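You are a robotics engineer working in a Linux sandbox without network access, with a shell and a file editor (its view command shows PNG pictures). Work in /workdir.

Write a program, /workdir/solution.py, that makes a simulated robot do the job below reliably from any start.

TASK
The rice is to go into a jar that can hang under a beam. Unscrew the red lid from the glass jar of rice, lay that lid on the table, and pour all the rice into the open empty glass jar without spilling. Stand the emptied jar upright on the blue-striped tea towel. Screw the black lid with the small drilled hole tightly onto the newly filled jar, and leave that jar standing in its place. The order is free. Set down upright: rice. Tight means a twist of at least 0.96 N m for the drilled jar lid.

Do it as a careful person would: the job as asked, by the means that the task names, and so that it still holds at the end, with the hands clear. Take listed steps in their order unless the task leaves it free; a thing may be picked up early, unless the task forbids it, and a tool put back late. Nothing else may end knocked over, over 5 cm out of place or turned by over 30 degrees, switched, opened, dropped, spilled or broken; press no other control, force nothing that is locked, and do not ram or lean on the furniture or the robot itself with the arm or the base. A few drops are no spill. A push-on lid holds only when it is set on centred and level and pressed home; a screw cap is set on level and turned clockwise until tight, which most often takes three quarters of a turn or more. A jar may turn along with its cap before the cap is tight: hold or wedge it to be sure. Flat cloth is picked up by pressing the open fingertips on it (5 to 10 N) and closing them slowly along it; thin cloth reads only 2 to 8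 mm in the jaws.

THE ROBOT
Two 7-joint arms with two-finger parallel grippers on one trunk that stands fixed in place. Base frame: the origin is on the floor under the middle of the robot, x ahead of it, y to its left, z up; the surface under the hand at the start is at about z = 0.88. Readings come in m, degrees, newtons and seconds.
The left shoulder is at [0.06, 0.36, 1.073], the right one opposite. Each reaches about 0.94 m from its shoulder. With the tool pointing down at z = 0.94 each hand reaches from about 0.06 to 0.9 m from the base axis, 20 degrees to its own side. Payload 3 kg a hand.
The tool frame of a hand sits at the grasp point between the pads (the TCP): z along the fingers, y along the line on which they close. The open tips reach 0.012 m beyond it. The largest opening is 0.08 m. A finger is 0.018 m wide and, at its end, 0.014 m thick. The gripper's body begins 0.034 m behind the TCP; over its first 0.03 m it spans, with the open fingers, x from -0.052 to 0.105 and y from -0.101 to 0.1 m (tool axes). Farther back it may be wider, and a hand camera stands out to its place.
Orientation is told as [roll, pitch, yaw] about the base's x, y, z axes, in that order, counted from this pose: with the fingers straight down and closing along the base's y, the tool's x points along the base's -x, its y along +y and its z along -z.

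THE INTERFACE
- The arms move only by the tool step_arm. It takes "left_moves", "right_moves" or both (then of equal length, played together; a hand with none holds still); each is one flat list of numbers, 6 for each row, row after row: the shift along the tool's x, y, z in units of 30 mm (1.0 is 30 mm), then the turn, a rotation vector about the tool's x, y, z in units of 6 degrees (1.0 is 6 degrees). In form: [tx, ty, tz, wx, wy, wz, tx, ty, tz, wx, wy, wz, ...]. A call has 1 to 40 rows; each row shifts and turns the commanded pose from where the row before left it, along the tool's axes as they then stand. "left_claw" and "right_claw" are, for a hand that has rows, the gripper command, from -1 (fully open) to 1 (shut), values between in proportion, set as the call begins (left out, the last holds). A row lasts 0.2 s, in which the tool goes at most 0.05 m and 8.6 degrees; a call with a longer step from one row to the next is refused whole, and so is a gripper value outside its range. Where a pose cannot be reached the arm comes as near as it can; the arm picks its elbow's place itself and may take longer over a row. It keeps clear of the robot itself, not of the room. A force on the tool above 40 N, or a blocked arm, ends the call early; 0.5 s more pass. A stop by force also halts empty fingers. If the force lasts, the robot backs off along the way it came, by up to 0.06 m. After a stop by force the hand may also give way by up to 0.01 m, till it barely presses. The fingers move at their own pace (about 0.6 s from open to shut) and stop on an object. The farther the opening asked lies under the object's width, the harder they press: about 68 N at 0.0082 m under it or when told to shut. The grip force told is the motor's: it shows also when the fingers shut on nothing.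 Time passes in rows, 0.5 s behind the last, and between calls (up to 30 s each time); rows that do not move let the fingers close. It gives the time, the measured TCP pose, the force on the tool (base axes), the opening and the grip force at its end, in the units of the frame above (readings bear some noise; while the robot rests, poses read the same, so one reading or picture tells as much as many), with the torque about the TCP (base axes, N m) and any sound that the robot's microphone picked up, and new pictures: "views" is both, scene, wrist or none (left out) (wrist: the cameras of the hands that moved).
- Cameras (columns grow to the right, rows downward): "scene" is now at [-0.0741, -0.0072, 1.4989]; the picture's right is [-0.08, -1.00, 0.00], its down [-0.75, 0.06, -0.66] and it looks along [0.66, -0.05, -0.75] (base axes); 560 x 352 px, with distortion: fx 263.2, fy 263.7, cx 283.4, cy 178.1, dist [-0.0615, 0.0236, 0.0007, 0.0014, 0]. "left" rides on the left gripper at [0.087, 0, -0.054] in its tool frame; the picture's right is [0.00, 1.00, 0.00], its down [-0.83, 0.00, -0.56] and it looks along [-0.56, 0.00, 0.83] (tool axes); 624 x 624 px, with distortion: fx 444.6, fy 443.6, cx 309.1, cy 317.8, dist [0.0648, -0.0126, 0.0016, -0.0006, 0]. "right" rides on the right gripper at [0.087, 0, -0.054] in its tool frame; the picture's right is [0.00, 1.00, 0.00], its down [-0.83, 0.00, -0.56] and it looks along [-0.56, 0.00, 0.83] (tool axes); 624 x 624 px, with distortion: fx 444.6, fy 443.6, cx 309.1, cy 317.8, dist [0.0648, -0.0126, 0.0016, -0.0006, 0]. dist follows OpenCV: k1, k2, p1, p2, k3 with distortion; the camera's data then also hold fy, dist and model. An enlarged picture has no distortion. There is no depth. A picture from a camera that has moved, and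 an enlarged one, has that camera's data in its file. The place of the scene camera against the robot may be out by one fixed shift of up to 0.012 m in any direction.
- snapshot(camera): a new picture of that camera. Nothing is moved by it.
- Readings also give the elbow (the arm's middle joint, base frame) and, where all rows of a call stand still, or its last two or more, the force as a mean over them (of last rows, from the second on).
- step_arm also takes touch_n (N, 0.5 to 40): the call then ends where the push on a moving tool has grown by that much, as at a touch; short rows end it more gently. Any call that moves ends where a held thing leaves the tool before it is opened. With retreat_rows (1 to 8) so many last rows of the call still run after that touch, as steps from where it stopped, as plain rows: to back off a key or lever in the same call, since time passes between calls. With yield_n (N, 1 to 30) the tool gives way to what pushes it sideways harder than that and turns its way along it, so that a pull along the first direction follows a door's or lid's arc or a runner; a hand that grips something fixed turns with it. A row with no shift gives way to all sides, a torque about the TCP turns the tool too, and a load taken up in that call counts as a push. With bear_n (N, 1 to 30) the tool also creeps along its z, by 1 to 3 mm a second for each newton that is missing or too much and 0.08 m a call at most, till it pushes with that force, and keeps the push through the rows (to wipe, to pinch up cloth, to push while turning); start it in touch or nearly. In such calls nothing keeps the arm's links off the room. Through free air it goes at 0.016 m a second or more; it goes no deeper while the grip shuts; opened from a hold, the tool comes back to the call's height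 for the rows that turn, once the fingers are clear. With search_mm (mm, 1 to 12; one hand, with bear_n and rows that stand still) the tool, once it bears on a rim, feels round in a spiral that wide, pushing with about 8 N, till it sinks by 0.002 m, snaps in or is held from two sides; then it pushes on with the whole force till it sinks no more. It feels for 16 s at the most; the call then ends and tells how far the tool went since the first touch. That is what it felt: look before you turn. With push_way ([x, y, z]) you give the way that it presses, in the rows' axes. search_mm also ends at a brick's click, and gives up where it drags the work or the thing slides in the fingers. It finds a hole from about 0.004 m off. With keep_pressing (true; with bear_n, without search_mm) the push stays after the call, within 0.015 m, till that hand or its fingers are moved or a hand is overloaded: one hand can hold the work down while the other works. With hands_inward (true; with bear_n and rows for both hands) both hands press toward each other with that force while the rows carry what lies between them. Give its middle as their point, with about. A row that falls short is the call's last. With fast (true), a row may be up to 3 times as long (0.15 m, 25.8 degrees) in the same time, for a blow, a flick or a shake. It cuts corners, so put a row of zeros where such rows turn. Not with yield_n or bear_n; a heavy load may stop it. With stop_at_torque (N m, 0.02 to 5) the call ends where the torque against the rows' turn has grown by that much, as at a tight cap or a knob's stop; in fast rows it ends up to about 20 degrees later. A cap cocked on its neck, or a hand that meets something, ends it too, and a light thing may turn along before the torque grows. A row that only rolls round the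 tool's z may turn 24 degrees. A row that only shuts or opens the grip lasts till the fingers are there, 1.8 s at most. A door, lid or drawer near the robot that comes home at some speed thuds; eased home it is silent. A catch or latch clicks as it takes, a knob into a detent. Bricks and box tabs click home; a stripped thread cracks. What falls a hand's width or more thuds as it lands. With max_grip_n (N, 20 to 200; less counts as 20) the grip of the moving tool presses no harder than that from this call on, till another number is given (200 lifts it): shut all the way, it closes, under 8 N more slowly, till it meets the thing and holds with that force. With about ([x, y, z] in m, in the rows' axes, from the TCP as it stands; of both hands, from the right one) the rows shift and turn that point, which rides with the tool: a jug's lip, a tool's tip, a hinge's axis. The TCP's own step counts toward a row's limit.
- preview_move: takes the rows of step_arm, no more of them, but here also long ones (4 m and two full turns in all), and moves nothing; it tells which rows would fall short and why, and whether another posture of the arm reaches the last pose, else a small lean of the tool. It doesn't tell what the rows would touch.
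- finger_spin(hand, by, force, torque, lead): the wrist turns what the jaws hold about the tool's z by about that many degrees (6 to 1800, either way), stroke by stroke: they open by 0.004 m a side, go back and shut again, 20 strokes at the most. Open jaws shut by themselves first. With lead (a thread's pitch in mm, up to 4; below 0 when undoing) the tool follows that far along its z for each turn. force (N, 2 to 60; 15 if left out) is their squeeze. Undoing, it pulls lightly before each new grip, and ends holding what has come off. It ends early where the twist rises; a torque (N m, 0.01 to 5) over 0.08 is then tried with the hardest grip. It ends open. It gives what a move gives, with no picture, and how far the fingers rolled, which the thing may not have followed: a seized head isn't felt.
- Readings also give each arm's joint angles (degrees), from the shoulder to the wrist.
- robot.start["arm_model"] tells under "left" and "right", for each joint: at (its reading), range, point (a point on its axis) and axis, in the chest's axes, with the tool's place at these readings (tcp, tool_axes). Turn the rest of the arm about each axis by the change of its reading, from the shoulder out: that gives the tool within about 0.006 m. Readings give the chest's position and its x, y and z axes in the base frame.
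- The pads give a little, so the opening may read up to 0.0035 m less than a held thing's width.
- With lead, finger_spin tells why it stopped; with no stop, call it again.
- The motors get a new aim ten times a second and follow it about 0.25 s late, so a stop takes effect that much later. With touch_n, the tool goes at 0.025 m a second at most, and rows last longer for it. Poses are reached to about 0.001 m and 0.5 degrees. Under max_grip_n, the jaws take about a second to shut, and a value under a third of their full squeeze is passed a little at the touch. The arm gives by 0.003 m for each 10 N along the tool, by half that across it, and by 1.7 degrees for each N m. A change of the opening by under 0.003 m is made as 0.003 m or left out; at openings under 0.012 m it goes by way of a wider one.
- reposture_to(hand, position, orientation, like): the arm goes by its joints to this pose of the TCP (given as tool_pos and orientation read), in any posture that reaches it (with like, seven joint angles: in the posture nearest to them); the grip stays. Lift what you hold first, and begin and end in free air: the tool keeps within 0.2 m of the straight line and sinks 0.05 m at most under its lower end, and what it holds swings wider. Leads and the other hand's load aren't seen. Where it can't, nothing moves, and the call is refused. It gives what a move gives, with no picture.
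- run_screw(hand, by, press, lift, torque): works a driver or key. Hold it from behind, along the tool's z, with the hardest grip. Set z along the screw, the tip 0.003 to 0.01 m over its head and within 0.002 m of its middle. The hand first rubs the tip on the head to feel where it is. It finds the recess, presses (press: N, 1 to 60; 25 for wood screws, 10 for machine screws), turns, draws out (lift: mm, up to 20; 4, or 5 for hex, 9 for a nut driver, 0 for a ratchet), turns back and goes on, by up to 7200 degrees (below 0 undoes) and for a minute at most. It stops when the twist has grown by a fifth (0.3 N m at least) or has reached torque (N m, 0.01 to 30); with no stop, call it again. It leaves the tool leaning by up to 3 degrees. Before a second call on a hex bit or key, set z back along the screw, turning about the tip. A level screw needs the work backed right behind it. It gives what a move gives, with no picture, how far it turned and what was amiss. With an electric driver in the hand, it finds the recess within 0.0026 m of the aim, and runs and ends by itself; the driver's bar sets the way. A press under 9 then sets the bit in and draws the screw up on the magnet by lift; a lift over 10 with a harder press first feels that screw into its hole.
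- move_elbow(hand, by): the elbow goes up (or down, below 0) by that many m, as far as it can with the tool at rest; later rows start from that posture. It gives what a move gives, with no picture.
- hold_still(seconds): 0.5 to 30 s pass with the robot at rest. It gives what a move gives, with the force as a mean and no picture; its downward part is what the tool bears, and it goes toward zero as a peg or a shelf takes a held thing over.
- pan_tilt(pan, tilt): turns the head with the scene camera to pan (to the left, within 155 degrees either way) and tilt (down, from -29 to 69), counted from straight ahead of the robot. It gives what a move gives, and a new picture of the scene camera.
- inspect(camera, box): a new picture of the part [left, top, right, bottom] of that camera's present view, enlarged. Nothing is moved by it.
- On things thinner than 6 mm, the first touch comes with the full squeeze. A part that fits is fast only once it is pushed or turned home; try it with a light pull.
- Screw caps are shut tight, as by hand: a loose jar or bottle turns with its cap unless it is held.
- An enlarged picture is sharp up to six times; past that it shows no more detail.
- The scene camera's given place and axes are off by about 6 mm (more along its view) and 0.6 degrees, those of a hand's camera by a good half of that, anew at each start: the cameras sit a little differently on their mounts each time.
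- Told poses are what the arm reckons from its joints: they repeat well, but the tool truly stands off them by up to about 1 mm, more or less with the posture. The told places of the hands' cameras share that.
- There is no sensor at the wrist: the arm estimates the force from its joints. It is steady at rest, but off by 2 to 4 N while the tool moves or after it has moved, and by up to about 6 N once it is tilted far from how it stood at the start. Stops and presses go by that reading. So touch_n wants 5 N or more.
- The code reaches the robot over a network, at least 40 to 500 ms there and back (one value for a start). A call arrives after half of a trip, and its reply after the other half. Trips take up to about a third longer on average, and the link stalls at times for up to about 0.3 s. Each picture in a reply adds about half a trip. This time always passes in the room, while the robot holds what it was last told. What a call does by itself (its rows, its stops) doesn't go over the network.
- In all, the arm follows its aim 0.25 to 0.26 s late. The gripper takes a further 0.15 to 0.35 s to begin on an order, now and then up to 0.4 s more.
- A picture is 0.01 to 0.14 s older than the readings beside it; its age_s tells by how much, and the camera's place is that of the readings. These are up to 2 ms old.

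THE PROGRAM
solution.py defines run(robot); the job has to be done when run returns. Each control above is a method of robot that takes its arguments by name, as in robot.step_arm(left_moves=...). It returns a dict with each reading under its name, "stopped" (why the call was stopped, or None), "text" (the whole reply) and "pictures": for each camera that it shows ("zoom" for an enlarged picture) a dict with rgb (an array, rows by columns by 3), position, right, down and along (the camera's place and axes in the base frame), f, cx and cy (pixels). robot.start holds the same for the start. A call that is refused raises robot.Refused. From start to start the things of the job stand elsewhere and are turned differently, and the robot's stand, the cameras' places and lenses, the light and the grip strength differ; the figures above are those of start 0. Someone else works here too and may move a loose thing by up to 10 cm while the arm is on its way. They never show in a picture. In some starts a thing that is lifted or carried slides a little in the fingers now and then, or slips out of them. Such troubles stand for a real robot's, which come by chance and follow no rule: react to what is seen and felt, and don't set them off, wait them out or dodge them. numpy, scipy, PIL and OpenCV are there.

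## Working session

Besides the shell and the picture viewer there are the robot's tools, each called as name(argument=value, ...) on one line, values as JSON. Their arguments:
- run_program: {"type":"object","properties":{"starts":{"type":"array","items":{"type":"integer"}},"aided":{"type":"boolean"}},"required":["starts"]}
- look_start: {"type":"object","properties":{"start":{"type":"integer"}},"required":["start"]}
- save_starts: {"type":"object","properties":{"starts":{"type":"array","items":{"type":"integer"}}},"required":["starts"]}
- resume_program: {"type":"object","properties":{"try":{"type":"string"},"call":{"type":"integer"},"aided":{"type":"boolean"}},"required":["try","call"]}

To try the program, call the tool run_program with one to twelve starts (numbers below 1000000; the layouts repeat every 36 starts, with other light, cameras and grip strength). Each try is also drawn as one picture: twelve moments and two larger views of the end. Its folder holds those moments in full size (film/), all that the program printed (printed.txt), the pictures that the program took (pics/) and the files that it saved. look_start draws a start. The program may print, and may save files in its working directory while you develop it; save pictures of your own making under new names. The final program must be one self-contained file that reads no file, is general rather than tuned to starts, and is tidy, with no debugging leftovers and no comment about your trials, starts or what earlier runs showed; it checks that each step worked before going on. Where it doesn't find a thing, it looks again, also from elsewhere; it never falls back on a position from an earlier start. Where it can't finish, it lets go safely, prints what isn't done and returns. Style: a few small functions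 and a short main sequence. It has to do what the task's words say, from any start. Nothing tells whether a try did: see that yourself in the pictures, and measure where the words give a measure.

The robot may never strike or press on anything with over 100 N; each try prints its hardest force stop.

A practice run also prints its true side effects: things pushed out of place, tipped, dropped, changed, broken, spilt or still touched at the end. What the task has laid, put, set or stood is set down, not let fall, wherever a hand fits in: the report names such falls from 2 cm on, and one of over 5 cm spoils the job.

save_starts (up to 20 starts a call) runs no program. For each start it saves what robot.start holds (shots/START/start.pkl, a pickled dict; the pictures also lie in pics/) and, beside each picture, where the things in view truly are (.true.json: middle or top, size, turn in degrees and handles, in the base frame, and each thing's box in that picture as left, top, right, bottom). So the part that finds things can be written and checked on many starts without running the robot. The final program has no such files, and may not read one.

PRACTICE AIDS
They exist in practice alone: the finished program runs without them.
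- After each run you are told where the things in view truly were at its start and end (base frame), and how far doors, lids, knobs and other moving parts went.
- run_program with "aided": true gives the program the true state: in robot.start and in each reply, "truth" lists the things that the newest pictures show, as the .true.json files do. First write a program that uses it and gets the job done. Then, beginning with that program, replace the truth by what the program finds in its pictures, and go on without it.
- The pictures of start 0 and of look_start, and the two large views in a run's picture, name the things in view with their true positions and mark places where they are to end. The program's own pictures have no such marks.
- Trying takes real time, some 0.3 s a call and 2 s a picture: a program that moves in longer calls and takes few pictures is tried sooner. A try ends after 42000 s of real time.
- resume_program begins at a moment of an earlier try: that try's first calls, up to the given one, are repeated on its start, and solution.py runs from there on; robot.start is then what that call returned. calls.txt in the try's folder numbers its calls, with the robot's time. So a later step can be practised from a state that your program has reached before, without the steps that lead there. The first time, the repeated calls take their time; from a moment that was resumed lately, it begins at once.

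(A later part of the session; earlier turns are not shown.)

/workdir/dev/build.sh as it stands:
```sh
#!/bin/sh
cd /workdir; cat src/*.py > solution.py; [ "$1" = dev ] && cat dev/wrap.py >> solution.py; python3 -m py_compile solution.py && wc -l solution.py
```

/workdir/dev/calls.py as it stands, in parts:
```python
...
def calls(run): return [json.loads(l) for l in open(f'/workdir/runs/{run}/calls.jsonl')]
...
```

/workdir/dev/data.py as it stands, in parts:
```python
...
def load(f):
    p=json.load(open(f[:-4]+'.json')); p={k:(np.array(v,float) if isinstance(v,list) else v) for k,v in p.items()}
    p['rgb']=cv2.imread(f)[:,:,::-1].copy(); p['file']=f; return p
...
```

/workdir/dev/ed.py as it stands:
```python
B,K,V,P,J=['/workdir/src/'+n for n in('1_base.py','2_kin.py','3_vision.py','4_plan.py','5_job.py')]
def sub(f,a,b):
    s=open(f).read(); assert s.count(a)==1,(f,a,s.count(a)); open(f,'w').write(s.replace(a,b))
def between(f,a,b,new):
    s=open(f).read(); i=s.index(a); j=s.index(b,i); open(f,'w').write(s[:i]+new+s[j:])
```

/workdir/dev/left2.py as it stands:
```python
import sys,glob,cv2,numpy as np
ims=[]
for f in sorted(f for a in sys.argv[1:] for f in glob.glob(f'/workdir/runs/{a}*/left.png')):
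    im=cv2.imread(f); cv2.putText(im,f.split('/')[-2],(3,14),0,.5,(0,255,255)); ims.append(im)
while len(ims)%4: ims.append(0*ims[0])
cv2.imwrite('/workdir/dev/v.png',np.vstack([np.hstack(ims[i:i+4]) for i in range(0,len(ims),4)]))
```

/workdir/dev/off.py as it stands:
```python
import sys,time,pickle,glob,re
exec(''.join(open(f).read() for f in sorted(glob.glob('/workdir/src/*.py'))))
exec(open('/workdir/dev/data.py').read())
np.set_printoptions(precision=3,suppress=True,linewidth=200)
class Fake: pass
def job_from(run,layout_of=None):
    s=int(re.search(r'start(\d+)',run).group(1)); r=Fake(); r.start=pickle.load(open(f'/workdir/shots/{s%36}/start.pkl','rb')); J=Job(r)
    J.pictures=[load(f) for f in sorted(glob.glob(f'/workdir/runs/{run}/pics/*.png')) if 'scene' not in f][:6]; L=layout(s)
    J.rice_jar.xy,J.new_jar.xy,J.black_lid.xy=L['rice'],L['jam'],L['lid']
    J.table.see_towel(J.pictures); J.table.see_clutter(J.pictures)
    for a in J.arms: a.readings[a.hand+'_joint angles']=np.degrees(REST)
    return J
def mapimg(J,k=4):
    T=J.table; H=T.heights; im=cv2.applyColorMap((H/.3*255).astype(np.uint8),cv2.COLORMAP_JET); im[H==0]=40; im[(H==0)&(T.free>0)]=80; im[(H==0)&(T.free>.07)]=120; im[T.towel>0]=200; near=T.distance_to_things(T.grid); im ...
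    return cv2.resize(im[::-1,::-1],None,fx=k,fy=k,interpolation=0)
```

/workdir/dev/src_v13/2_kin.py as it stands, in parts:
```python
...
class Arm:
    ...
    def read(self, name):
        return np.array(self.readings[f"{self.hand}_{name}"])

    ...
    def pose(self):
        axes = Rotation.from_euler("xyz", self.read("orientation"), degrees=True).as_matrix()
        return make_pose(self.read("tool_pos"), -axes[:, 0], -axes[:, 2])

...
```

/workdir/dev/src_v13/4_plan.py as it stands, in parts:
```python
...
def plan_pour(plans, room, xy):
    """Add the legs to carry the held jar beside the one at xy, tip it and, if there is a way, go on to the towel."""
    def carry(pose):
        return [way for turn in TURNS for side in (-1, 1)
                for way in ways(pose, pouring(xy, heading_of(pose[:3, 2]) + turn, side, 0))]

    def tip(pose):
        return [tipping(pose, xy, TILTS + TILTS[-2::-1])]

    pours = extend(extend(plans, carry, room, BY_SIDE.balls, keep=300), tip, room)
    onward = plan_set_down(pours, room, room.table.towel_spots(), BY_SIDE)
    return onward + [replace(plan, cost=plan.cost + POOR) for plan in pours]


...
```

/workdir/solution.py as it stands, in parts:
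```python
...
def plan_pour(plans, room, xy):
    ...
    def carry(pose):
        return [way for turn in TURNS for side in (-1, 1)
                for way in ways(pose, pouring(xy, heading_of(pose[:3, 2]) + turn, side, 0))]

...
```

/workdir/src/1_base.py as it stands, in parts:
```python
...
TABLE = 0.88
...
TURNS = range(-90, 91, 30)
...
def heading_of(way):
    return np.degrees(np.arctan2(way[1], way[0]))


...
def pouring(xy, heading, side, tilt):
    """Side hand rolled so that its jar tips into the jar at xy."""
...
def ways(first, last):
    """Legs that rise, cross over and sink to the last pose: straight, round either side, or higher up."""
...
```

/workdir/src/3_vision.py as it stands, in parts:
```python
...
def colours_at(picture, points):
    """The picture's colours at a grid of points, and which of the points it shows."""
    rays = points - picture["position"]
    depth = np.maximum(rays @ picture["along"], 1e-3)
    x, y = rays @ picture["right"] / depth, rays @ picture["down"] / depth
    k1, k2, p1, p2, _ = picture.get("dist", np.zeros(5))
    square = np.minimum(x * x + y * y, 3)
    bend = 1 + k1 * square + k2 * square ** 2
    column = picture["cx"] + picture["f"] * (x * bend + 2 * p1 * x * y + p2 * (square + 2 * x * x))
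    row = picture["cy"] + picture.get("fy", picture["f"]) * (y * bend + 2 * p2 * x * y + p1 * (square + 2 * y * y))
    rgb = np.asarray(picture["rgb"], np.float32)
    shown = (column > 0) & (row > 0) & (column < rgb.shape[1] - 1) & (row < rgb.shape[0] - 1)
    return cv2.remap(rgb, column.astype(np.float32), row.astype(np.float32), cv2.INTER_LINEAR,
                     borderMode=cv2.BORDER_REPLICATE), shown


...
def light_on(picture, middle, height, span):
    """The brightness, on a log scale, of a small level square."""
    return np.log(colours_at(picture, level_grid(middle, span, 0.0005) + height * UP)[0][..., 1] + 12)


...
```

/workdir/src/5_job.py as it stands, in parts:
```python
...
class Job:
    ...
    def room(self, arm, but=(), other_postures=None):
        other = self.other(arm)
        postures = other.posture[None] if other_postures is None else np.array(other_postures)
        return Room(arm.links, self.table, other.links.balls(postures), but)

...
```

```bash
cd /workdir; python3 - <<'E'
import json,numpy as np,glob
from scipy.spatial.transform import Rotation
for r in ['054_start316','053_start327','049_start244','054_start263','052_start294','051_start260']:
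    C=[json.loads(l) for l in open(f'runs/{r}/calls.jsonl')]
    i=[k for k,c in enumerate(C) if c['name']=='hold_still'][0]; c=C[i]
    h='left' if c['left_width']<.075 else 'right'
    R=Rotation.from_euler('xyz',c[h+'_orientation'],degrees=True).as_matrix()
    T={t['name']:t for t in C[i-2].get('truth',[])}
    print(r,h,'tilt',np.degrees(np.arccos(-R[2,0])).round(1),c[h+'_joint angles'],[round(x['t']-y['t'],1) for x,y in zip(C[i-8:i+2],C[i-9:i+1])], c[h+'_contact_force'])
    print('   ',[ (t['name'],t.get('size')) for t in C[0]['truth'] if 'rice' in t['name']])
E
python3 dev/left.py 051_start260 049_start244
```

```text
Traceback (most recent call last):
  File "<stdin>", line 9, in <module>
KeyError: 't'
```

View /workdir/dev/v.png

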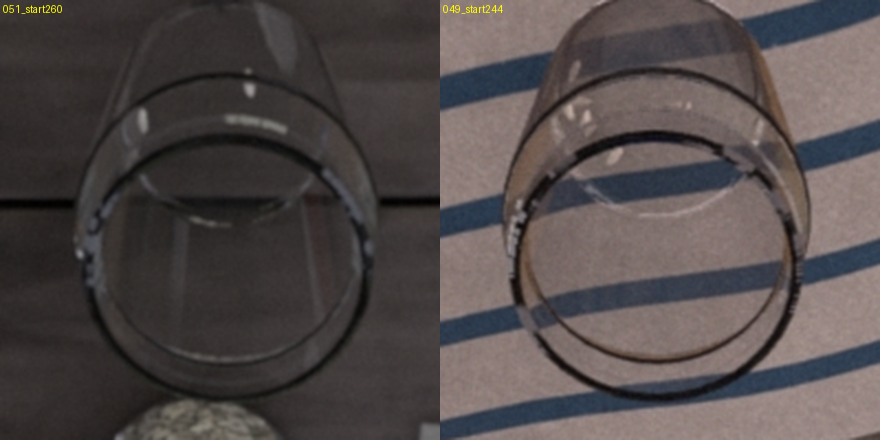

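```bash
cd /workdir; dev/build.sh dev; sed -i 's/for turn in TURNS for side in (-1, 1)/for turn in TURNS for side in [room.links.side]/' solution.py; grep -n "for side in" solution.py; cat dev/pr.sh; sed -n 1,60p dev/plan_real.py
```

```text
1364 solution.py
755:        return [way for turn in TURNS for side in [room.links.side]
#!/bin/bash
export OMP_NUM_THREADS=1 OPENBLAS_NUM_THREADS=1; cd /workdir
python3 dev/plan_real.py $(seq 0 2 35) > dev/pa1.txt 2>&1 & python3 dev/plan_real.py $(seq 1 2 35) > dev/pa2.txt 2>&1; wait; sort -n dev/pa1.txt dev/pa2.txt > $1
"""plans on the real maps of logged runs: python3 dev/plan_real.py LAYOUTS"""
exec(open('/workdir/dev/off.py').read())
def job_real(run):
    s=int(re.search(r'start(\d+)',run).group(1)); r=Fake(); r.start=pickle.load(open(f'/workdir/shots/{s%36}/start.pkl','rb')); J=Job(r)
    J.pictures=[load(f) for f in sorted(glob.glob(f'/workdir/runs/{run}/pics/*.png')) if 'scene' not in f and '/000_' not in f][:4]; L=layout(s%36)
    J.rice_jar.xy,J.new_jar.xy,J.black_lid.xy=L['rice'],L['jam'],L['lid']
    J.table.see_towel(J.pictures); J.table.see_clutter(J.pictures)
    for a in J.arms: a.readings[a.hand+'_joint angles']=np.degrees(REST)
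    return J
import os
RUNS={}
for r in sorted(glob.glob('/workdir/runs/04[3-9]*start*')+glob.glob('/workdir/runs/05*start*')+glob.glob('/workdir/runs/03[59]*start*')):
    if os.path.exists(r+'/log.txt') and 'look_round' in open(r+'/log.txt').read(): RUNS.setdefault(int(re.search(r'start(\d+)',r)[1])%36,[]).append(r.split('/')[-1])
lift=lambda leg,h:max(height_of(p) for p in leg)-h
def report(run):
    J=job_real(run); out=''; t=time.time()
    def shift(jar,grip,spots):
        nonlocal out
        o=[(p,a) for a in J.arms for p in plan_shift(J.room(a,[jar],[REST]),jar,grip,spots)]
        if not o: out+=' NOSHIFT'; return
        p=best(o,'')[0]; jar.xy=p.legs[2][-1][:2,3]; out+=' MOVE %s %s lift %.2f'%(jar.name[0],jar.xy,lift(p.legs[2],grip.height))
    J.shift=shift
    try:
        if not all(plan_reach(J.room(arm,other_postures=[REST]),J.new_jar) for arm in J.arms): J.bring_in_reach(J.new_jar)
        p,holder,_=J.bring_in_reach(J.rice_jar)
        out+=' | %s az %4.0f cost %.0f pour lift %.2f'%(holder.hand[0],heading_of(p.legs[0][0][:3,2]),p.cost,lift(p.legs[2],HOLD_HEIGHT))
        if len(p.legs)>4: out+=' towel lift %.2f'%lift(p.legs[4],HOLD_HEIGHT)
        else:
            J.rice_jar.xy=None; spots=J.table.free_spots((p.legs[-1][-1][:2,3]+EASY_PLACE)/2,24); p.cost=0.; p.reserve=0.
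            q=first((q for some in np.array_split(spots,5) for q in plan_set_down([p],J.room(holder,[],[REST]),some,BY_SIDE)),'park')
            J.rice_jar.xy=q.legs[4][-1][:2,3]; out+=' PARK %s lift %.2f'%(J.rice_jar.xy,lift(q.legs[4],HOLD_HEIGHT)); shift(J.rice_jar,BY_NECK,J.table.towel_spots())
    except Trouble as e: out+=' '+str(e)
    print(int(run.split('start')[1])%36,run,out,'%.0fs'%(time.time()-t),flush=True)
if __name__=='__main__':
    for s in sys.argv[1:]: report(s if '_' in s else RUNS[int(s)][-1])
```

run_program(starts=[4,10,24], aided=true)

```text
start 4: the program ran to its end; ended at 1305 s after 496 calls; force stops 0; side effects: none; picture: runs/058_start4/film.png
truly, at the start (base frame, m): rice jar middle [0.443, -0.045, 0.942], turned -91.0 degrees; jam jar middle [0.277, -0.176, 0.942], turned -47.0 degrees; tea towel middle [0.672, 0.2, 0.881], its own corners [[0.488, 0.329, 0.882], [0.486, 0.086, 0.881], [0.847, 0.077, 0.882], [0.85, 0.32, 0.882]], 100% lying open; jar lid middle [0.443, -0.045, 1.001], turned -92.0 degrees; drill driver chuck middle [0.613, -0.505, 1.098], turned to 0.0 degrees (shut 0.0, open 360.0)
truly, at the end (base frame, m): rice jar middle [0.583, 0.2, 0.943], turned 165.0 degrees; jam jar middle [0.278, -0.176, 0.942], turned -46.0 degrees; tea towel middle [0.672, 0.2, 0.881], its own corners [[0.488, 0.329, 0.882], [0.486, 0.086, 0.881], [0.847, 0.077, 0.882], [0.85, 0.32, 0.882]], 100% lying open; gear slider middle [0.564, -0.59, 1.133], slid to 0.0 (shut 0.0, open 0.01); drill driver chuck middle [0.613, -0.505, 1.098], turned to 0.0 degrees (shut 0.0, open 360.0); drill driver direction switch middle [0.568, -0.576, 1.062], slid to 0.004 (shut -0.004, open 0.004); drill driver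 middle [0.56, -0.586, 1.017], turned 55.0 degrees; drill driver trigger middle [0.58, -0.563, 1.043], slid to -0.0 (shut 0.0, open 0.009); jar lid middle [0.391, 0.28, 0.885], turned 71.0 degrees; battery pack middle [0.574, -0.573, 0.906], turned 53.0 degrees; drill driver battery release middle [0.602, -0.524, 0.91], turned to -0.0 degrees (shut 0.0, open 10.0)
truly, parts that move: drill driver chuck turns from 0 (shut) to 360 (open) degrees: 0 at the start, 0 to 0 on the way, 0 at the end; gear slider slides from 0 (shut) to 10 (open) mm: 0 at the start, 0 to 0 on the way, 0 at the end; drill driver direction switch slides from -4 (shut) to 4 (open) mm: 4 at the start, 4 to 4 on the way, 4 at the end; drill driver trigger slides from 0 (shut) to 9 (open) mm: -0 at the start, -0 to -0 on the way, -0 at the end; drill driver battery release turns from 0 (shut) to 10 (open) degrees: -0 at the start, -0 to -0 on the way, -0 at the end
While pouring the rice: the rice jar has slid too far in the hand.
While pouring the rice: the rice jar has slid too far in the hand.
While pouring the rice: the rice jar has slid too far in the hand.
While pouring the rice: the rice jar has slid too far in the hand.
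Done.

start 10: the program ran to its end; ended at 653 s after 303 calls; force stops 0; side effects: none; picture: runs/058_start10/film.png
truly, at the start (base frame, m): rice jar middle [0.41, -0.223, 0.942], turned 135.0 degrees; jam jar middle [0.464, -0.092, 0.942], turned -175.0 degrees; tea towel middle [0.722, 0.249, 0.881], its own corners [[0.538, 0.379, 0.882], [0.536, 0.136, 0.881], [0.897, 0.127, 0.882], [0.9, 0.37, 0.882]], 100% lying open; jar lid middle [0.41, -0.223, 1.001], turned 135.0 degrees; drill driver chuck middle [0.663, -0.455, 1.098], turned to 0.0 degrees (shut 0.0, open 360.0); drilled jar lid middle [0.39, 0.19, 0.885], turned -90.0 degrees
truly, at the end (base frame, m): rice jar middle [0.72, 0.27, 0.943], turned -165.0 degrees; jam jar middle [0.463, -0.092, 0.942], turned -176.0 degrees; tea towel middle [0.722, 0.249, 0.881], its own corners [[0.538, 0.379, 0.882], [0.536, 0.136, 0.881], [0.897, 0.127, 0.882], [0.9, 0.37, 0.882]], 100% lying open; gear slider middle [0.614, -0.541, 1.133], slid to 0.0 (shut 0.0, open 0.01); drill driver direction switch middle [0.617, -0.526, 1.062], slid to 0.004 (shut -0.004, open 0.004); drill driver chuck middle [0.663, -0.455, 1.098], turned to 0.0 degrees (shut 0.0, open 360.0); drill driver middle [0.61, -0.536, 1.017], turned 55.0 degrees; drill driver trigger middle [0.63, -0.513, 1.043], slid to -0.0 (shut 0.0, open 0.009)
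truly, parts that move: drill driver chuck turns from 0 (shut) to 360 (open) degrees: 0 at the start, 0 to 0 on the way, 0 at the end; drill driver trigger slides from 0 (shut) to 9 (open) mm: -0 at the start, -0 to -0 on the way, -0 at the end; drill driver direction switch slides from -4 (shut) to 4 (open) mm: 4 at the start, 4 to 4 on the way, 4 at the end; gear slider slides from 0 (shut) to 10 (open) mm: 0 at the start, 0 to 0 on the way, 0 at the end; drill driver battery release turns from 0 (shut) to 10 (open) degrees: -0 at the start, -0 to -0 on the way, -0 at the end
Done.

start 24: the program ran to its end; ended at 540 s after 274 calls; force stops 0; side effects: none; picture: runs/058_start24/film.png
truly, at the start (base frame, m): rice jar middle [0.369, -0.204, 0.942], turned -122.0 degrees; jam jar middle [0.333, 0.15, 0.942], turned -107.0 degrees; tea towel middle [0.772, 0.3, 0.881], its own corners [[0.588, 0.429, 0.882], [0.586, 0.186, 0.881], [0.947, 0.177, 0.882], [0.95, 0.42, 0.882]], 100% lying open; jar lid middle [0.369, -0.204, 1.001], turned -122.0 degrees; drilled jar lid middle [0.44, 0.24, 0.885], turned -90.0 degrees; drill driver chuck middle [0.713, -0.405, 1.098], turned to 0.0 degrees (shut 0.0, open 360.0); timber block middle [0.64, -0.11, 0.902], turned -86.0 degrees
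truly, at the end (base frame, m): rice jar middle [0.773, 0.313, 0.943], turned 53.0 degrees; jam jar middle [0.332, 0.148, 0.942], turned -108.0 degrees; tea towel middle [0.772, 0.3, 0.881], its own corners [[0.588, 0.429, 0.882], [0.586, 0.186, 0.881], [0.947, 0.177, 0.882], [0.95, 0.42, 0.882]], 100% lying open; gear slider middle [0.664, -0.49, 1.133], slid to 0.0 (shut 0.0, open 0.01); drill driver direction switch middle [0.668, -0.476, 1.062], slid to 0.004 (shut -0.004, open 0.004); drill driver middle [0.66, -0.486, 1.017], turned 55.0 degrees; drill driver chuck middle [0.713, -0.405, 1.098], turned to 0.0 degrees (shut 0.0, open 360.0); drill driver trigger middle [0.68, -0.463, 1.043], slid to -0.0 (shut 0.0, open 0.009); drilled jar lid middle [0.332, 0.148, 1.001], turned 132.0 degrees
truly, parts that move: drill driver chuck turns from 0 (shut) to 360 (open) degrees: 0 at the start, 0 to 0 on the way, 0 at the end; gear slider slides from 0 (shut) to 10 (open) mm: 0 at the start, 0 to 0 on the way, 0 at the end; drill driver direction switch slides from -4 (shut) to 4 (open) mm: 4 at the start, 4 to 4 on the way, 4 at the end; drill driver trigger slides from 0 (shut) to 9 (open) mm: -0 at the start, -0 to -0 on the way, -0 at the end; drill driver battery release turns from 0 (shut) to 10 (open) degrees: -0 at the start, -0 to -0 on the way, -0 at the end
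Done.
```

```bash
cd /workdir; python3 dev/left2.py 058; grep -n "grains\|plan_hold" runs/058_*/log.txt | cut -c1-200; grep -n "slip\|moved rice\|!!" runs/058_start4/log.txt | cut -c1-170 | head -70
```

```text
runs/058_start10/log.txt:20:85 t=162   plan_hold rice jar [ 0.406  -0.2255] 3 [('left', -15, np.float64(90.3)), ('left', -15, np.float64(91.0))] 2s
runs/058_start10/log.txt:44:154 t=317   grains True
runs/058_start10/log.txt:53:174 t=365   grains True
runs/058_start10/log.txt:62:194 t=413   grains False
runs/058_start10/log.txt:83:241 t=518   plan_hold second jar [ 0.4647 -0.092 ] 20 [('left', 0, np.float64(11.2)), ('left', 0, np.float64(11.3))] 3s
runs/058_start24/log.txt:20:85 t=134   plan_hold rice jar [ 0.3683 -0.2018] 0 [] 3s
runs/058_start24/log.txt:22:85 t=134   plan_hold rice jar [ 0.42 -0.1 ] 8 [('left', -120, np.float64(90.2)), ('left', -120, np.float64(91.9))] 4s
runs/058_start24/log.txt:23:85 t=134   plan_hold rice jar [ 0.41 -0.04] 0 [] 5s
runs/058_start24/log.txt:24:85 t=134   plan_hold rice jar [ 0.41 -0.16] 7 [('left', -120, np.float64(91.0)), ('left', -120, np.float64(93.3))] 4s
runs/058_start24/log.txt:25:85 t=134   plan_hold rice jar [ 0.36 -0.11] 12 [('left', -120, np.float64(61.5)), ('left', -120, np.float64(61.8))] 6s
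runs/058_start24/log.txt:26:85 t=134   plan_hold rice jar [ 0.48 -0.09] 0 [] 4s
runs/058_start24/log.txt:27:85 t=134   plan_hold rice jar [ 0.47 -0.15] 0 [] 3s
runs/058_start24/log.txt:28:85 t=134   plan_hold rice jar [ 0.47 -0.03] 7 [('left', -105, np.float64(64.2)), ('left', -105, np.float64(65.7))] 5s
runs/058_start24/log.txt:29:85 t=134   plan_hold rice jar [ 0.35 -0.05] 0 [] 5s
runs/058_start24/log.txt:30:85 t=134   plan_hold rice jar [ 0.35 -0.17] 6 [('left', -120, np.float64(90.9)), ('left', -120, np.float64(93.2))] 4s
runs/058_start24/log.txt:31:85 t=134   plan_hold rice jar [0.42 0.02] 0 [] 4s
runs/058_start24/log.txt:43:102 t=196   plan_hold rice jar [ 0.3622 -0.112 ] 12 [('left', -120, np.float64(61.1)), ('left', -120, np.float64(61.5))] 6s
runs/058_start24/log.txt:68:169 t=335   grains False
runs/058_start24/log.txt:92:218 t=431   plan_hold second jar [0.3292 0.1472] 19 [('left', -135, np.float64(11.3)), ('left', -150, np.float64(11.5))] 3s
runs/058_start4/log.txt:20:82 t=166   plan_hold rice jar [ 0.4435 -0.0475] 0 [] 4s
runs/058_start4/log.txt:22:82 t=166   plan_hold rice jar [ 0.42 -0.1 ] 0 [] 2s
runs/058_start4/log.txt:23:82 t=166   plan_hold rice jar [ 0.41 -0.16] 0 [] 0s
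runs/058_start4/log.txt:24:82 t=166   plan_hold rice jar [ 0.41 -0.04] 0 [] 3s
runs/058_start4/log.txt:25:82 t=166   plan_hold rice jar [ 0.35 -0.06] 0 [] 3s
runs/058_start4/log.txt:26:82 t=166   plan_hold rice jar [0.36 0.  ] 2 [('right', 0, np.float64(152.9)), ('right', 0, np.float64(186.3))] 5s
runs/058_start4/log.txt:27:82 t=166   plan_hold rice jar [ 0.42 -0.22] 0 [] 1s
runs/058_start4/log.txt:28:82 t=166   plan_hold rice jar [0.42 0.03] 0 [] 4s
runs/058_start4/log.txt:29:82 t=166   plan_hold rice jar [ 0.29 -0.04] 0 [] 3s
runs/058_start4/log.txt:30:82 t=166   plan_hold rice jar [ 0.38 -0.27] 0 [] 1s
runs/058_start4/log.txt:31:82 t=166   plan_hold rice jar [0.28 0.02] 0 [] 2s
runs/058_start4/log.txt:43:97 t=229   plan_hold rice jar [ 0.36   -0.0002] 2 [('right', 0, np.float64(152.9)), ('right', 0, np.float64(186.3))] 5s
runs/058_start4/log.txt:67:164 t=394   plan_hold rice jar [ 0.3939 -0.032 ] 0 [] 3s
runs/058_start4/log.txt:69:164 t=394   plan_hold rice jar [ 0.42 -0.1 ] 0 [] 2s
runs/058_start4/log.txt:70:164 t=394   plan_hold rice jar [ 0.41 -0.16] 0 [] 0s
runs/058_start4/log.txt:71:164 t=394   plan_hold rice jar [ 0.35 -0.06] 0 [] 3s
runs/058_start4/log.txt:72:164 t=394   plan_hold rice jar [0.36 0.  ] 2 [('right', 0, np.float64(153.0)), ('right', 0, np.float64(186.5))] 5s
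runs/058_start4/log.txt:73:164 t=394   plan_hold rice jar [ 0.42 -0.22] 0 [] 1s
runs/058_start4/log.txt:74:164 t=394   plan_hold rice jar [0.42 0.03] 0 [] 4s
runs/058_start4/log.txt:75:164 t=394   plan_hold rice jar [ 0.29 -0.04] 0 [] 3s
runs/058_start4/log.txt:76:164 t=394   plan_hold rice jar [ 0.38 -0.27] 0 [] 1s
runs/058_start4/log.txt:77:164 t=394   plan_hold rice jar [0.28 0.02] 0 [] 2s
runs/058_start4/log.txt:88:179 t=455   plan_hold rice jar [0.3592 0.0007] 2 [('right', 0, np.float64(153.0)), ('right', 0, np.float64(186.4))] 5s
runs/058_start4/log.txt:102:220 t=552   plan_hold rice jar [ 0.3337 -0.052 ] 0 [] 3s
runs/058_start4/log.txt:104:220 t=552   plan_hold rice jar [ 0.42 -0.1 ] 0 [] 2s
runs/058_start4/log.txt:105:220 t=552   plan_hold rice jar [ 0.41 -0.16] 0 [] 0s
runs/058_start4/log.txt:106:220 t=552   plan_hold rice jar [ 0.41 -0.04] 0 [] 4s
runs/058_start4/log.txt:107:220 t=552   plan_hold rice jar [0.36 0.  ] 2 [('right', 0, np.float64(153.0)), ('right', 0, np.float64(186.5))] 5s
runs/058_start4/log.txt:108:220 t=552   plan_hold rice jar [ 0.42 -0.22] 0 [] 1s
runs/058_start4/log.txt:109:220 t=552   plan_hold rice jar [0.42 0.03] 0 [] 4s
runs/058_start4/log.txt:110:220 t=552   plan_hold rice jar [ 0.29 -0.04] 0 [] 3s
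runs/058_start4/log.txt:111:220 t=552   plan_hold rice jar [ 0.38 -0.27] 0 [] 1s
runs/058_start4/log.txt:112:220 t=552   plan_hold rice jar [0.28 0.02] 0 [] 2s
runs/058_start4/log.txt:123:235 t=616   plan_hold rice jar [0.36   0.0001] 2 [('right', 0, np.float64(153.0)), ('right', 0, np.float64(186.5))] 5s
runs/058_start4/log.txt:139:277 t=715   plan_hold rice jar [ 0.3934 -0.0314] 0 [] 3s
runs/058_start4/log.txt:141:277 t=715   plan_hold rice jar [ 0.42 -0.1 ] 0 [] 2s
runs/058_start4/log.txt:142:277 t=715   plan_hold rice jar [ 0.41 -0.16] 0 [] 0s
runs/058_start4/log.txt:143:277 t=715   plan_hold rice jar [ 0.35 -0.06] 0 [] 3s
runs/058_start4/log.txt:144:277 t=715   plan_hold rice jar [0.36 0.  ] 2 [('right', 0, np.float64(153.0)), ('right', 0, np.float64(186.5))] 5s
runs/058_start4/log.txt:145:277 t=715   plan_hold rice jar [ 0.42 -0.22] 0 [] 1s
runs/058_start4/log.txt:146:277 t=715   plan_hold rice jar [0.42 0.03] 0 [] 4s
runs/058_start4/log.txt:147:277 t=715   plan_hold rice jar [ 0.29 -0.04] 0 [] 3s
runs/058_start4/log.txt:148:277 t=715   plan_hold rice jar [ 0.38 -0.27] 0 [] 1s
runs/058_start4/log.txt:149:277 t=715   plan_hold rice jar [0.28 0.02] 0 [] 2s
runs/058_start4/log.txt:160:292 t=775   plan_hold rice jar [ 0.3597 -0.    ] 2 [('right', 0, np.float64(153.0)), ('right', 0, np.float64(186.4))] 5s
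runs/058_start4/log.txt:174:332 t=876   plan_hold rice jar [ 0.3936 -0.032 ] 0 [] 3s
runs/058_start4/log.txt:176:332 t=876   plan_hold rice jar [ 0.42 -0.1 ] 0 [] 2s
runs/058_start4/log.txt:177:332 t=876   plan_hold rice jar [ 0.41 -0.16] 0 [] 0s
runs/058_start4/log.txt:178:332 t=876   plan_hold rice jar [ 0.35 -0.06] 0 [] 3s
runs/058_start4/log.txt:179:332 t=876   plan_hold rice jar [0.36 0.  ] 2 [('right', 0, np.float64(153.0)), ('right', 0, np.float64(186.5))] 4s
runs/058_start4/log.txt:180:332 t=876   plan_hold rice jar [ 0.42 -0.22] 0 [] 1s
runs/058_start4/log.txt:181:332 t=876   plan_hold rice jar [0.42 0.03] 0 [] 3s
runs/058_start4/log.txt:182:332 t=876   plan_hold rice jar [ 0.29 -0.04] 0 [] 3s
runs/058_start4/log.txt:183:332 t=876   plan_hold rice jar [ 0.38 -0.27] 0 [] 1s
runs/058_start4/log.txt:184:332 t=876   plan_hold rice jar [0.28 0.02] 0 [] 2s
runs/058_start4/log.txt:195:347 t=935   plan_hold rice jar [0.359  0.0008] 2 [('right', 0, np.float64(153.0)), ('right', 0, np.float64(186.4))] 5s
runs/058_start4/log.txt:208:393 t=1046   grains False
runs/058_start4/log.txt:232:443 t=1177   plan_hold second jar [ 0.278  -0.1735] 22 [('right', 120, np.float64(12.2)), ('right', 120, np.float64(12.5))] 2s
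37:90 t=213    moved rice jar [0.36, 0.0, 0.982] tilt 0  in left [-1  1 55]
57:148 t=352    moved rice jar [0.335, -0.081, 0.943] tilt 1  in right [-40  -1   9]
59:154 t=362   slip 42,0.0 at 60 true 41,1 w 0.0709
60:155 t=367   !! pour the rice jar has slid too far in the hand 
83:172 t=440    moved rice jar [0.359, -0.001, 0.983] tilt 0  in left [-1  1 54]
92:203 t=510    moved rice jar [0.333, -0.082, 0.943] tilt 1  in right [-40  -1   6]
94:209 t=520   slip 42,0.0 at 60 true 41,1 w 0.0694
95:210 t=526   !! pour the rice jar has slid too far in the hand 
118:228 t=600    moved rice jar [0.36, -0.001, 0.983] tilt 0  in left [-1  0 54]
127:259 t=674    moved rice jar [0.332, -0.081, 0.943] tilt 0  in right [-39   0   4]
129:265 t=683   slip 40,0.0 at 60 true 40,0 w 0.0694
130:266 t=689   !! pour the rice jar has slid too far in the hand 
133:270 t=697    moved rice jar [0.394, -0.031, 0.972] tilt 1  in right [-49   0   4]
155:285 t=760    moved rice jar [0.36, -0.001, 0.982] tilt 0  in left [-1  1 54]
164:316 t=832    moved rice jar [0.333, -0.08, 0.943] tilt 2  in right [-40  -2   5]
166:322 t=842   slip 40,0.0 at 60 true 40,1 w 0.0698
167:323 t=850   !! pour the rice jar has slid too far in the hand 
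190:340 t=920    moved rice jar [0.359, -0.001, 0.98] tilt 0  in left [-1  0 56]
199:371 t=992    moved rice jar [0.33, -0.08, 0.982] tilt 0  in right [1 0 3]
201:377 t=1001   slip 0,0.0 at 60 true -0,0 w 0.0686
202:379 t=1007   slip 0,0.0 at 75 true 1,-0 w 0.0686
203:381 t=1012   slip 0,0.0 at 90 true 0,-1 w 0.0686
204:383 t=1016   slip 0,0.0 at 105 true 1,0 w 0.0686
205:385 t=1021   slip 0,0.0 at 120 true 1,-1 w 0.0686
206:387 t=1026   slip 0,0.0 at 136 true 1,-0 w 0.0686
207:389 t=1031   slip 0,0.0 at 150 true -0,0 w 0.0686
```

View /workdir/dev/v.png

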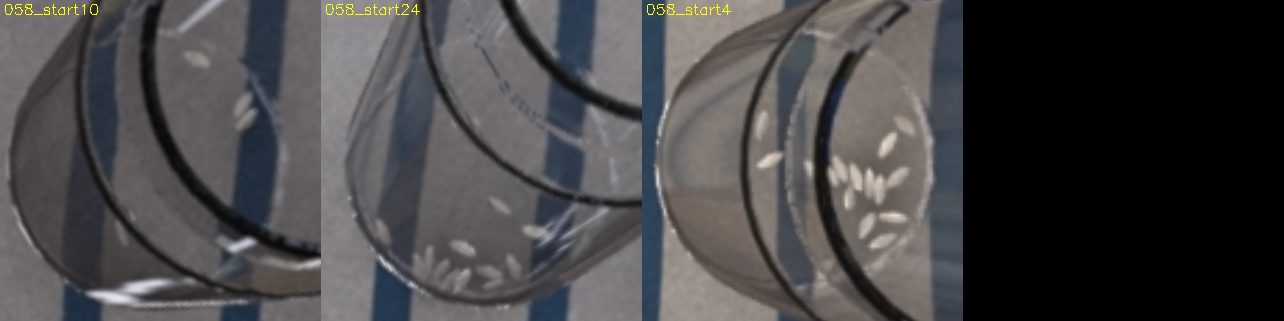

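```bash
cd /workdir; sed -n 44,66p runs/058_start4/log.txt | cut -c1-220; python3 - <<'E'
import json,numpy as np
C=[json.loads(l) for l in open('/workdir/runs/058_start4/calls.jsonl')]
for c in C:
    if 143<=c['n']<=156 or 366<=c['n']<=373:
        T={t['name']:t for t in c.get('truth',[]) or []}
        print(c['n'],c['name'],[ (k,len(v)//6) for k,v in c['args'].items() if 'moves' in k],c.get('t'),c.get('right_tool_pos'),c.get('right_width'),c.get('right_contact_force'),c.get('stopped'),T.get('rice jar',{}).get('centre'), c.get('refused','')[:60],[l for l in c.get('text','').split('\n') if 'sound' in l or 'heard' in l])
E
```

```text
106 t=251   look right rice jar [ 0.359  -0.0017] shift 1.8 match 0.67 err [-1.  -0.7] tool [-0.   0.7]
113 t=264   look left rice jar [ 0.3595 -0.0002] shift 1.6 match 0.75 err [-0.5  0.8] tool [-0.5 -0.8]
116 t=271   look left rice jar [0.3595 0.0013] shift 1.5 match 0.76 err [-0.5  0.3] tool [-0.5 -0.3]
128 t=301    left {'touch_n': 8} [0.3597, 0.0018, 1.0102] F [0.0, -2.4, 0.3] Tz -0.26 0.2 w 0.0679 g 67.7 ft hand): the force on the tool changed by as much as was asked; the commanded pose now li
134 t=315    moved jar lid [0.36, 0.002, 1.017] tilt 0  in left [1 0 4] in right [74 -1  5]
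134 t=315    left {'touch_n': 8} [0.3594, 0.0019, 1.0206] F [1.7, -0.9, 0.2] Tz -0.03 -0.14 w 0.0671 g 67.6 
135 t=316 lay_down red lid
135 t=316 carry left 
136 t=323 set_down left
137 t=328    left {'touch_n': 6} [0.391, 0.2795, 0.8945] F [-0.2, -1.3, 0.2] Tz -0.07 -0.03 w 0.067 g 65.9 
138 t=330    moved jar lid [0.391, 0.28, 0.885] tilt 0  in left [ 0  0 10]
141 t=335   look left red lid [0.391  0.2815] shift 2.0 match 0.71 err [0.  1.5] tool [ 0.7 -1.3]
141 t=335 pour
148 t=352    moved rice jar [0.335, -0.081, 0.943] tilt 1  in right [-40  -1   9]
153 t=362   look left second jar [ 0.2765 -0.1755] shift 1.1 match 0.64 err [-0.5  0.5] tool [-0.6 -0.3]
154 t=362   slip 42,0.0 at 60 true 41,1 w 0.0709
155 t=367   !! pour the rice jar has slid too far in the hand 
155 t=367 withdraw
158 t=375 carry right 
159 t=378 set_down right
160 t=383    right {'touch_n': 6} [0.3904, -0.03, 0.9831] F [-1.7, -4.1, -2.7] Tz 0.31 0.1 w 0.0709 g 66.6 ight hand): the force on the tool changed by as much as was asked; the commanded pose now 
164 t=394 pour
164 t=394 hold rice jar
143 step_arm [('left_moves', 8)] 340.4 [0.3554, 0.0015, 0.9431] 0.0705 [-1.9, -0.4, -6.0] None [0.36, 0.002, 0.944]  []
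144 reposture_to [] 342.6 [0.3553, 0.0015, 0.9431] 0.0705 [-3.1, -1.9, -6.0] None [0.36, 0.002, 0.944]  []
145 reposture_to [] 344.7 [0.3555, 0.0014, 0.9431] 0.0705 [-2.8, -3.1, -5.6] None [0.361, 0.002, 0.944]  []
146 reposture_to [] 346.7 [0.3555, 0.0015, 0.9432] 0.0705 [-2.6, -2.2, -6.3] None [0.36, 0.002, 0.944]  []
147 reposture_to [] 347.9 [0.3554, 0.0014, 0.9432] 0.0705 [-2.7, -2.1, -6.4] None [0.36, 0.002, 0.944]  []
148 step_arm [('right_moves', 10)] 351.9 [0.3263, -0.0777, 0.9831] 0.071 [-1.0, -0.5, 2.8] None [0.335, -0.081, 0.943]  []
149 step_arm [('right_moves', 17)] 356.4 [0.3229, -0.0891, 1.0286] 0.0709 [-1.3, -5.1, -5.3] None [0.348, -0.062, 1.009]  []
150 reposture_to [] 358.6 [0.3228, -0.0891, 1.0285] 0.0709 [-1.9, -3.9, -4.9] None [0.348, -0.062, 1.009]  []
151 reposture_to [] 360.6 [0.3227, -0.0896, 1.0281] 0.0709 [-2.5, -2.7, -5.0] None [0.347, -0.063, 1.009]  []
152 step_arm [('left_moves', 1)] 361.8 [0.3228, -0.0891, 1.0281] 0.0709 [-2.7, -2.7, -4.9] None [0.348, -0.062, 1.009]  []
153 snapshot [] None None None None None [0.348, -0.062, 1.009]  []
154 snapshot [] None None None None None [0.348, -0.062, 1.009]  []
155 step_arm [('right_moves', 12)] 367.3 [0.3277, -0.0775, 1.0242] 0.0709 [-1.9, -3.7, -6.1] None [0.336, -0.081, 0.984]  []
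156 reposture_to [] 370.1 [0.3278, -0.078, 1.0244] 0.071 [-2.2, -2.9, -4.6] None [0.336, -0.082, 0.985]  []
366 snapshot [] None None None None None [0.359, 0.001, 0.943]  []
367 reposture_to [] 980.6 [0.3558, 0.0009, 0.9424] 0.0686 [-1.7, -1.8, -0.4] None [0.359, 0.001, 0.943]  []
368 reposture_to [] 983.5 [0.3558, 0.0009, 0.9424] 0.0686 [-1.6, -1.5, -1.7] None [0.359, 0.001, 0.943]  []
369 reposture_to [] 985.6 [0.3558, 0.0008, 0.9424] 0.0686 [-1.9, -2.4, -2.0] None [0.359, 0.001, 0.943]  []
370 reposture_to [] 987.8 [0.3558, 0.0009, 0.9424] 0.0686 [-0.8, -1.2, -3.0] None [0.359, 0.001, 0.943]  []
371 step_arm [('right_moves', 10)] 991.8 [0.3275, -0.079, 0.9814] 0.0686 [-0.7, -4.0, -4.0] None [0.33, -0.08, 0.982]  []
372 step_arm [('right_moves', 17)] 996.2 [0.3223, -0.0893, 1.0299] 0.0686 [-1.7, -3.9, -4.5] None [0.325, -0.091, 1.03]  []
373 reposture_to [] 998.1 [0.3224, -0.0899, 1.0293] 0.0686 [-2.0, -2.7, -4.6] None [0.325, -0.091, 1.03]  []
```

```bash
cd /workdir
python3 - <<'E'
exec(open('/workdir/dev/ed.py').read())
sub(P,'''        return [way for turn in TURNS for side in (-1, 1)
                for way in ways(pose, pouring(xy, heading_of(pose[:3, 2]) + turn, side, 0))]
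''','''        return [way for turn in TURNS for way in ways(pose, pouring(xy, heading_of(pose[:3, 2]) + turn, inward, 0))]
''')
sub(P,'''    """Add the legs to carry the held jar beside the one at xy, tip it and, if there is a way, go on to the towel."""
''','''    """Add the legs to carry the held jar beside the one at xy, tip it and, if there is a way, go on to the towel."""
    inward = -room.links.side       # rolled the other way, the jar keeps grains at the lower finger

''')
E
dev/build.sh dev; ls -t dev/pr?.txt | head -3; timeout 570 dev/pr.sh dev/pr6.txt; cat dev/pr6.txt | cut -c1-190
```

```text
1365 solution.py
dev/pr5.txt
dev/pr4.txt
dev/pr3.txt
0 039_start108  | l az  -90 cost 55 pour lift 0.04 towel lift 0.04 6s
1 053_start325  MOVE r [ 0.47 -0.05] lift 0.04 | l az -120 cost 48 pour lift 0.04 towel lift 0.04 71s
2 052_start290  | r az  120 cost 84 pour lift 0.15 towel lift 0.04 5s
3 053_start327  | l az  -15 cost 92 pour lift 0.15 towel lift 0.04 3s
4 058_start4  | l az -120 cost 52 pour lift 0.04 towel lift 0.04 8s
5 052_start293  | r az   75 cost 91 pour lift 0.15 towel lift 0.04 4s
6 052_start294  | r az  105 cost 89 pour lift 0.15 towel lift 0.04 3s
7 054_start331  | l az  -90 cost 84 pour lift 0.15 towel lift 0.04 5s
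8 053_start332  | r az  135 cost 92 pour lift 0.15 towel lift 0.04 2s
9 043_start117  | l az  -90 cost 86 pour lift 0.15 towel lift 0.04 3s
10 058_start10  | l az  -15 cost 58 pour lift 0.04 towel lift 0.04 3s
11 054_start263  MOVE r [ 0.53 -0.04] lift 0.04 | l az -120 cost 46 pour lift 0.04 towel lift 0.04 67s
12 043_start120  MOVE r [ 0.42 -0.1 ] lift 0.04 | l az -120 cost 54 pour lift 0.04 towel lift 0.04 59s
13 054_start337  MOVE r [ 0.57 -0.17] lift 0.04 | l az    0 cost 54 pour lift 0.04 towel lift 0.04 102s
14 043_start122  | l az -120 cost 86 pour lift 0.15 towel lift 0.04 5s
15 052_start303  | r az  105 cost 90 pour lift 0.15 towel lift 0.04 2s
16 044_start124  | l az  -45 cost 61 pour lift 0.04 towel lift 0.04 2s
17 054_start269  MOVE r [ 0.46 -0.05] lift 0.04 | l az -120 cost 47 pour lift 0.04 towel lift 0.04 69s
18 054_start342  MOVE s [ 0.55 -0.08] lift 0.04 | l az -120 cost 50 pour lift 0.04 towel lift 0.04 32s
19 052_start307  | r az  105 cost 88 pour lift 0.15 towel lift 0.04 4s
20 053_start308  MOVE r [ 0.3  -0.07] lift 0.04 | l az  -90 cost 62 pour lift 0.04 towel lift 0.04 67s
21 052_start309  MOVE r [ 0.36 -0.05] lift 0.04 | l az   15 cost 52 pour lift 0.04 towel lift 0.04 70s
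22 047_start130  | l az -120 cost 57 pour lift 0.04 towel lift 0.04 6s
23 047_start131  | r az   90 cost 88 pour lift 0.15 towel lift 0.04 4s
24 058_start24  | l az -105 cost 53 pour lift 0.04 towel lift 0.04 9s
25 047_start133  | l az -105 cost 88 pour lift 0.15 towel lift 0.04 7s
26 052_start314  MOVE r [ 0.3 -0.1] lift 0.04 | r az  120 cost 86 pour lift 0.15 towel lift 0.04 70s
27 047_start135  MOVE r [0.36 0.03] lift 0.04 | l az    0 cost 58 pour lift 0.04 towel lift 0.04 64s
28 054_start316  | l az    0 cost 94 pour lift 0.15 towel lift 0.04 2s
29 052_start317  | r az   75 cost 87 pour lift 0.15 towel lift 0.04 4s
30 050_start174  MOVE r [ 0.59 -0.08] lift 0.04 | l az -105 cost 46 pour lift 0.04 towel lift 0.04 55s
31 035_start103  | l az   15 cost 56 pour lift 0.04 towel lift 0.04 8s
32 035_start104  | l az -120 cost 50 pour lift 0.04 towel lift 0.04 9s
33 051_start141  | l az  -45 cost 60 pour lift 0.04 towel lift 0.04 3s
34 035_start106  | l az -105 cost 53 pour lift 0.04 towel lift 0.04 8s
35 052_start323  | r az  120 cost 83 pour lift 0.15 towel lift 0.04 5s
```

```bash
cd /workdir; cat > dev/bottom5.py <<'E'
exec(open('/workdir/dev/bottom.py').read().split("if __name__")[0])
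D=[d for d in pickle.load(open('dev/bottoms.pkl','rb')) if d['k']==0]
out=[]
for d in D:
    p={**load(d['file']),'position':d['p']['position']}
    def m(xy,h):
        light=light_on(p,xy,h,0.02); return np.median(np.abs(cv2.GaussianBlur(light,(0,0),1)-cv2.GaussianBlur(light,(0,0),5)))
    out.append((m(d['b'][:2],d['b'][2]-TABLE+.011),m(d['xy'],.015),d['run']))
print('held, top:',[(round(a,3),r) for a,b,r in sorted(out)[-10:]])
print('filled, low:',[(round(b,3),r) for a,b,r in sorted(out,key=lambda o:o[1])[:10]])
E
python3 dev/bottom5.py | sed 's/np.float32//g'
```

```text
held, top: [((0.04), '049_179'), ((0.041), '053_308'), ((0.041), '032_76'), ((0.042), '033_80'), ((0.046), '051_260'), ((0.047), '047_133'), ((0.047), '030_62'), ((0.048), '052_290'), ((0.05), '035_97'), ((0.05), '054_337')]
filled, low: [((0.053), '030_41'), ((0.06), '051_260'), ((0.061), '047_132'), ((0.062), '052_317'), ((0.062), '044_124'), ((0.065), '049_170'), ((0.065), '030_62'), ((0.065), '052_323'), ((0.066), '050_149'), ((0.066), '034_94')]
```

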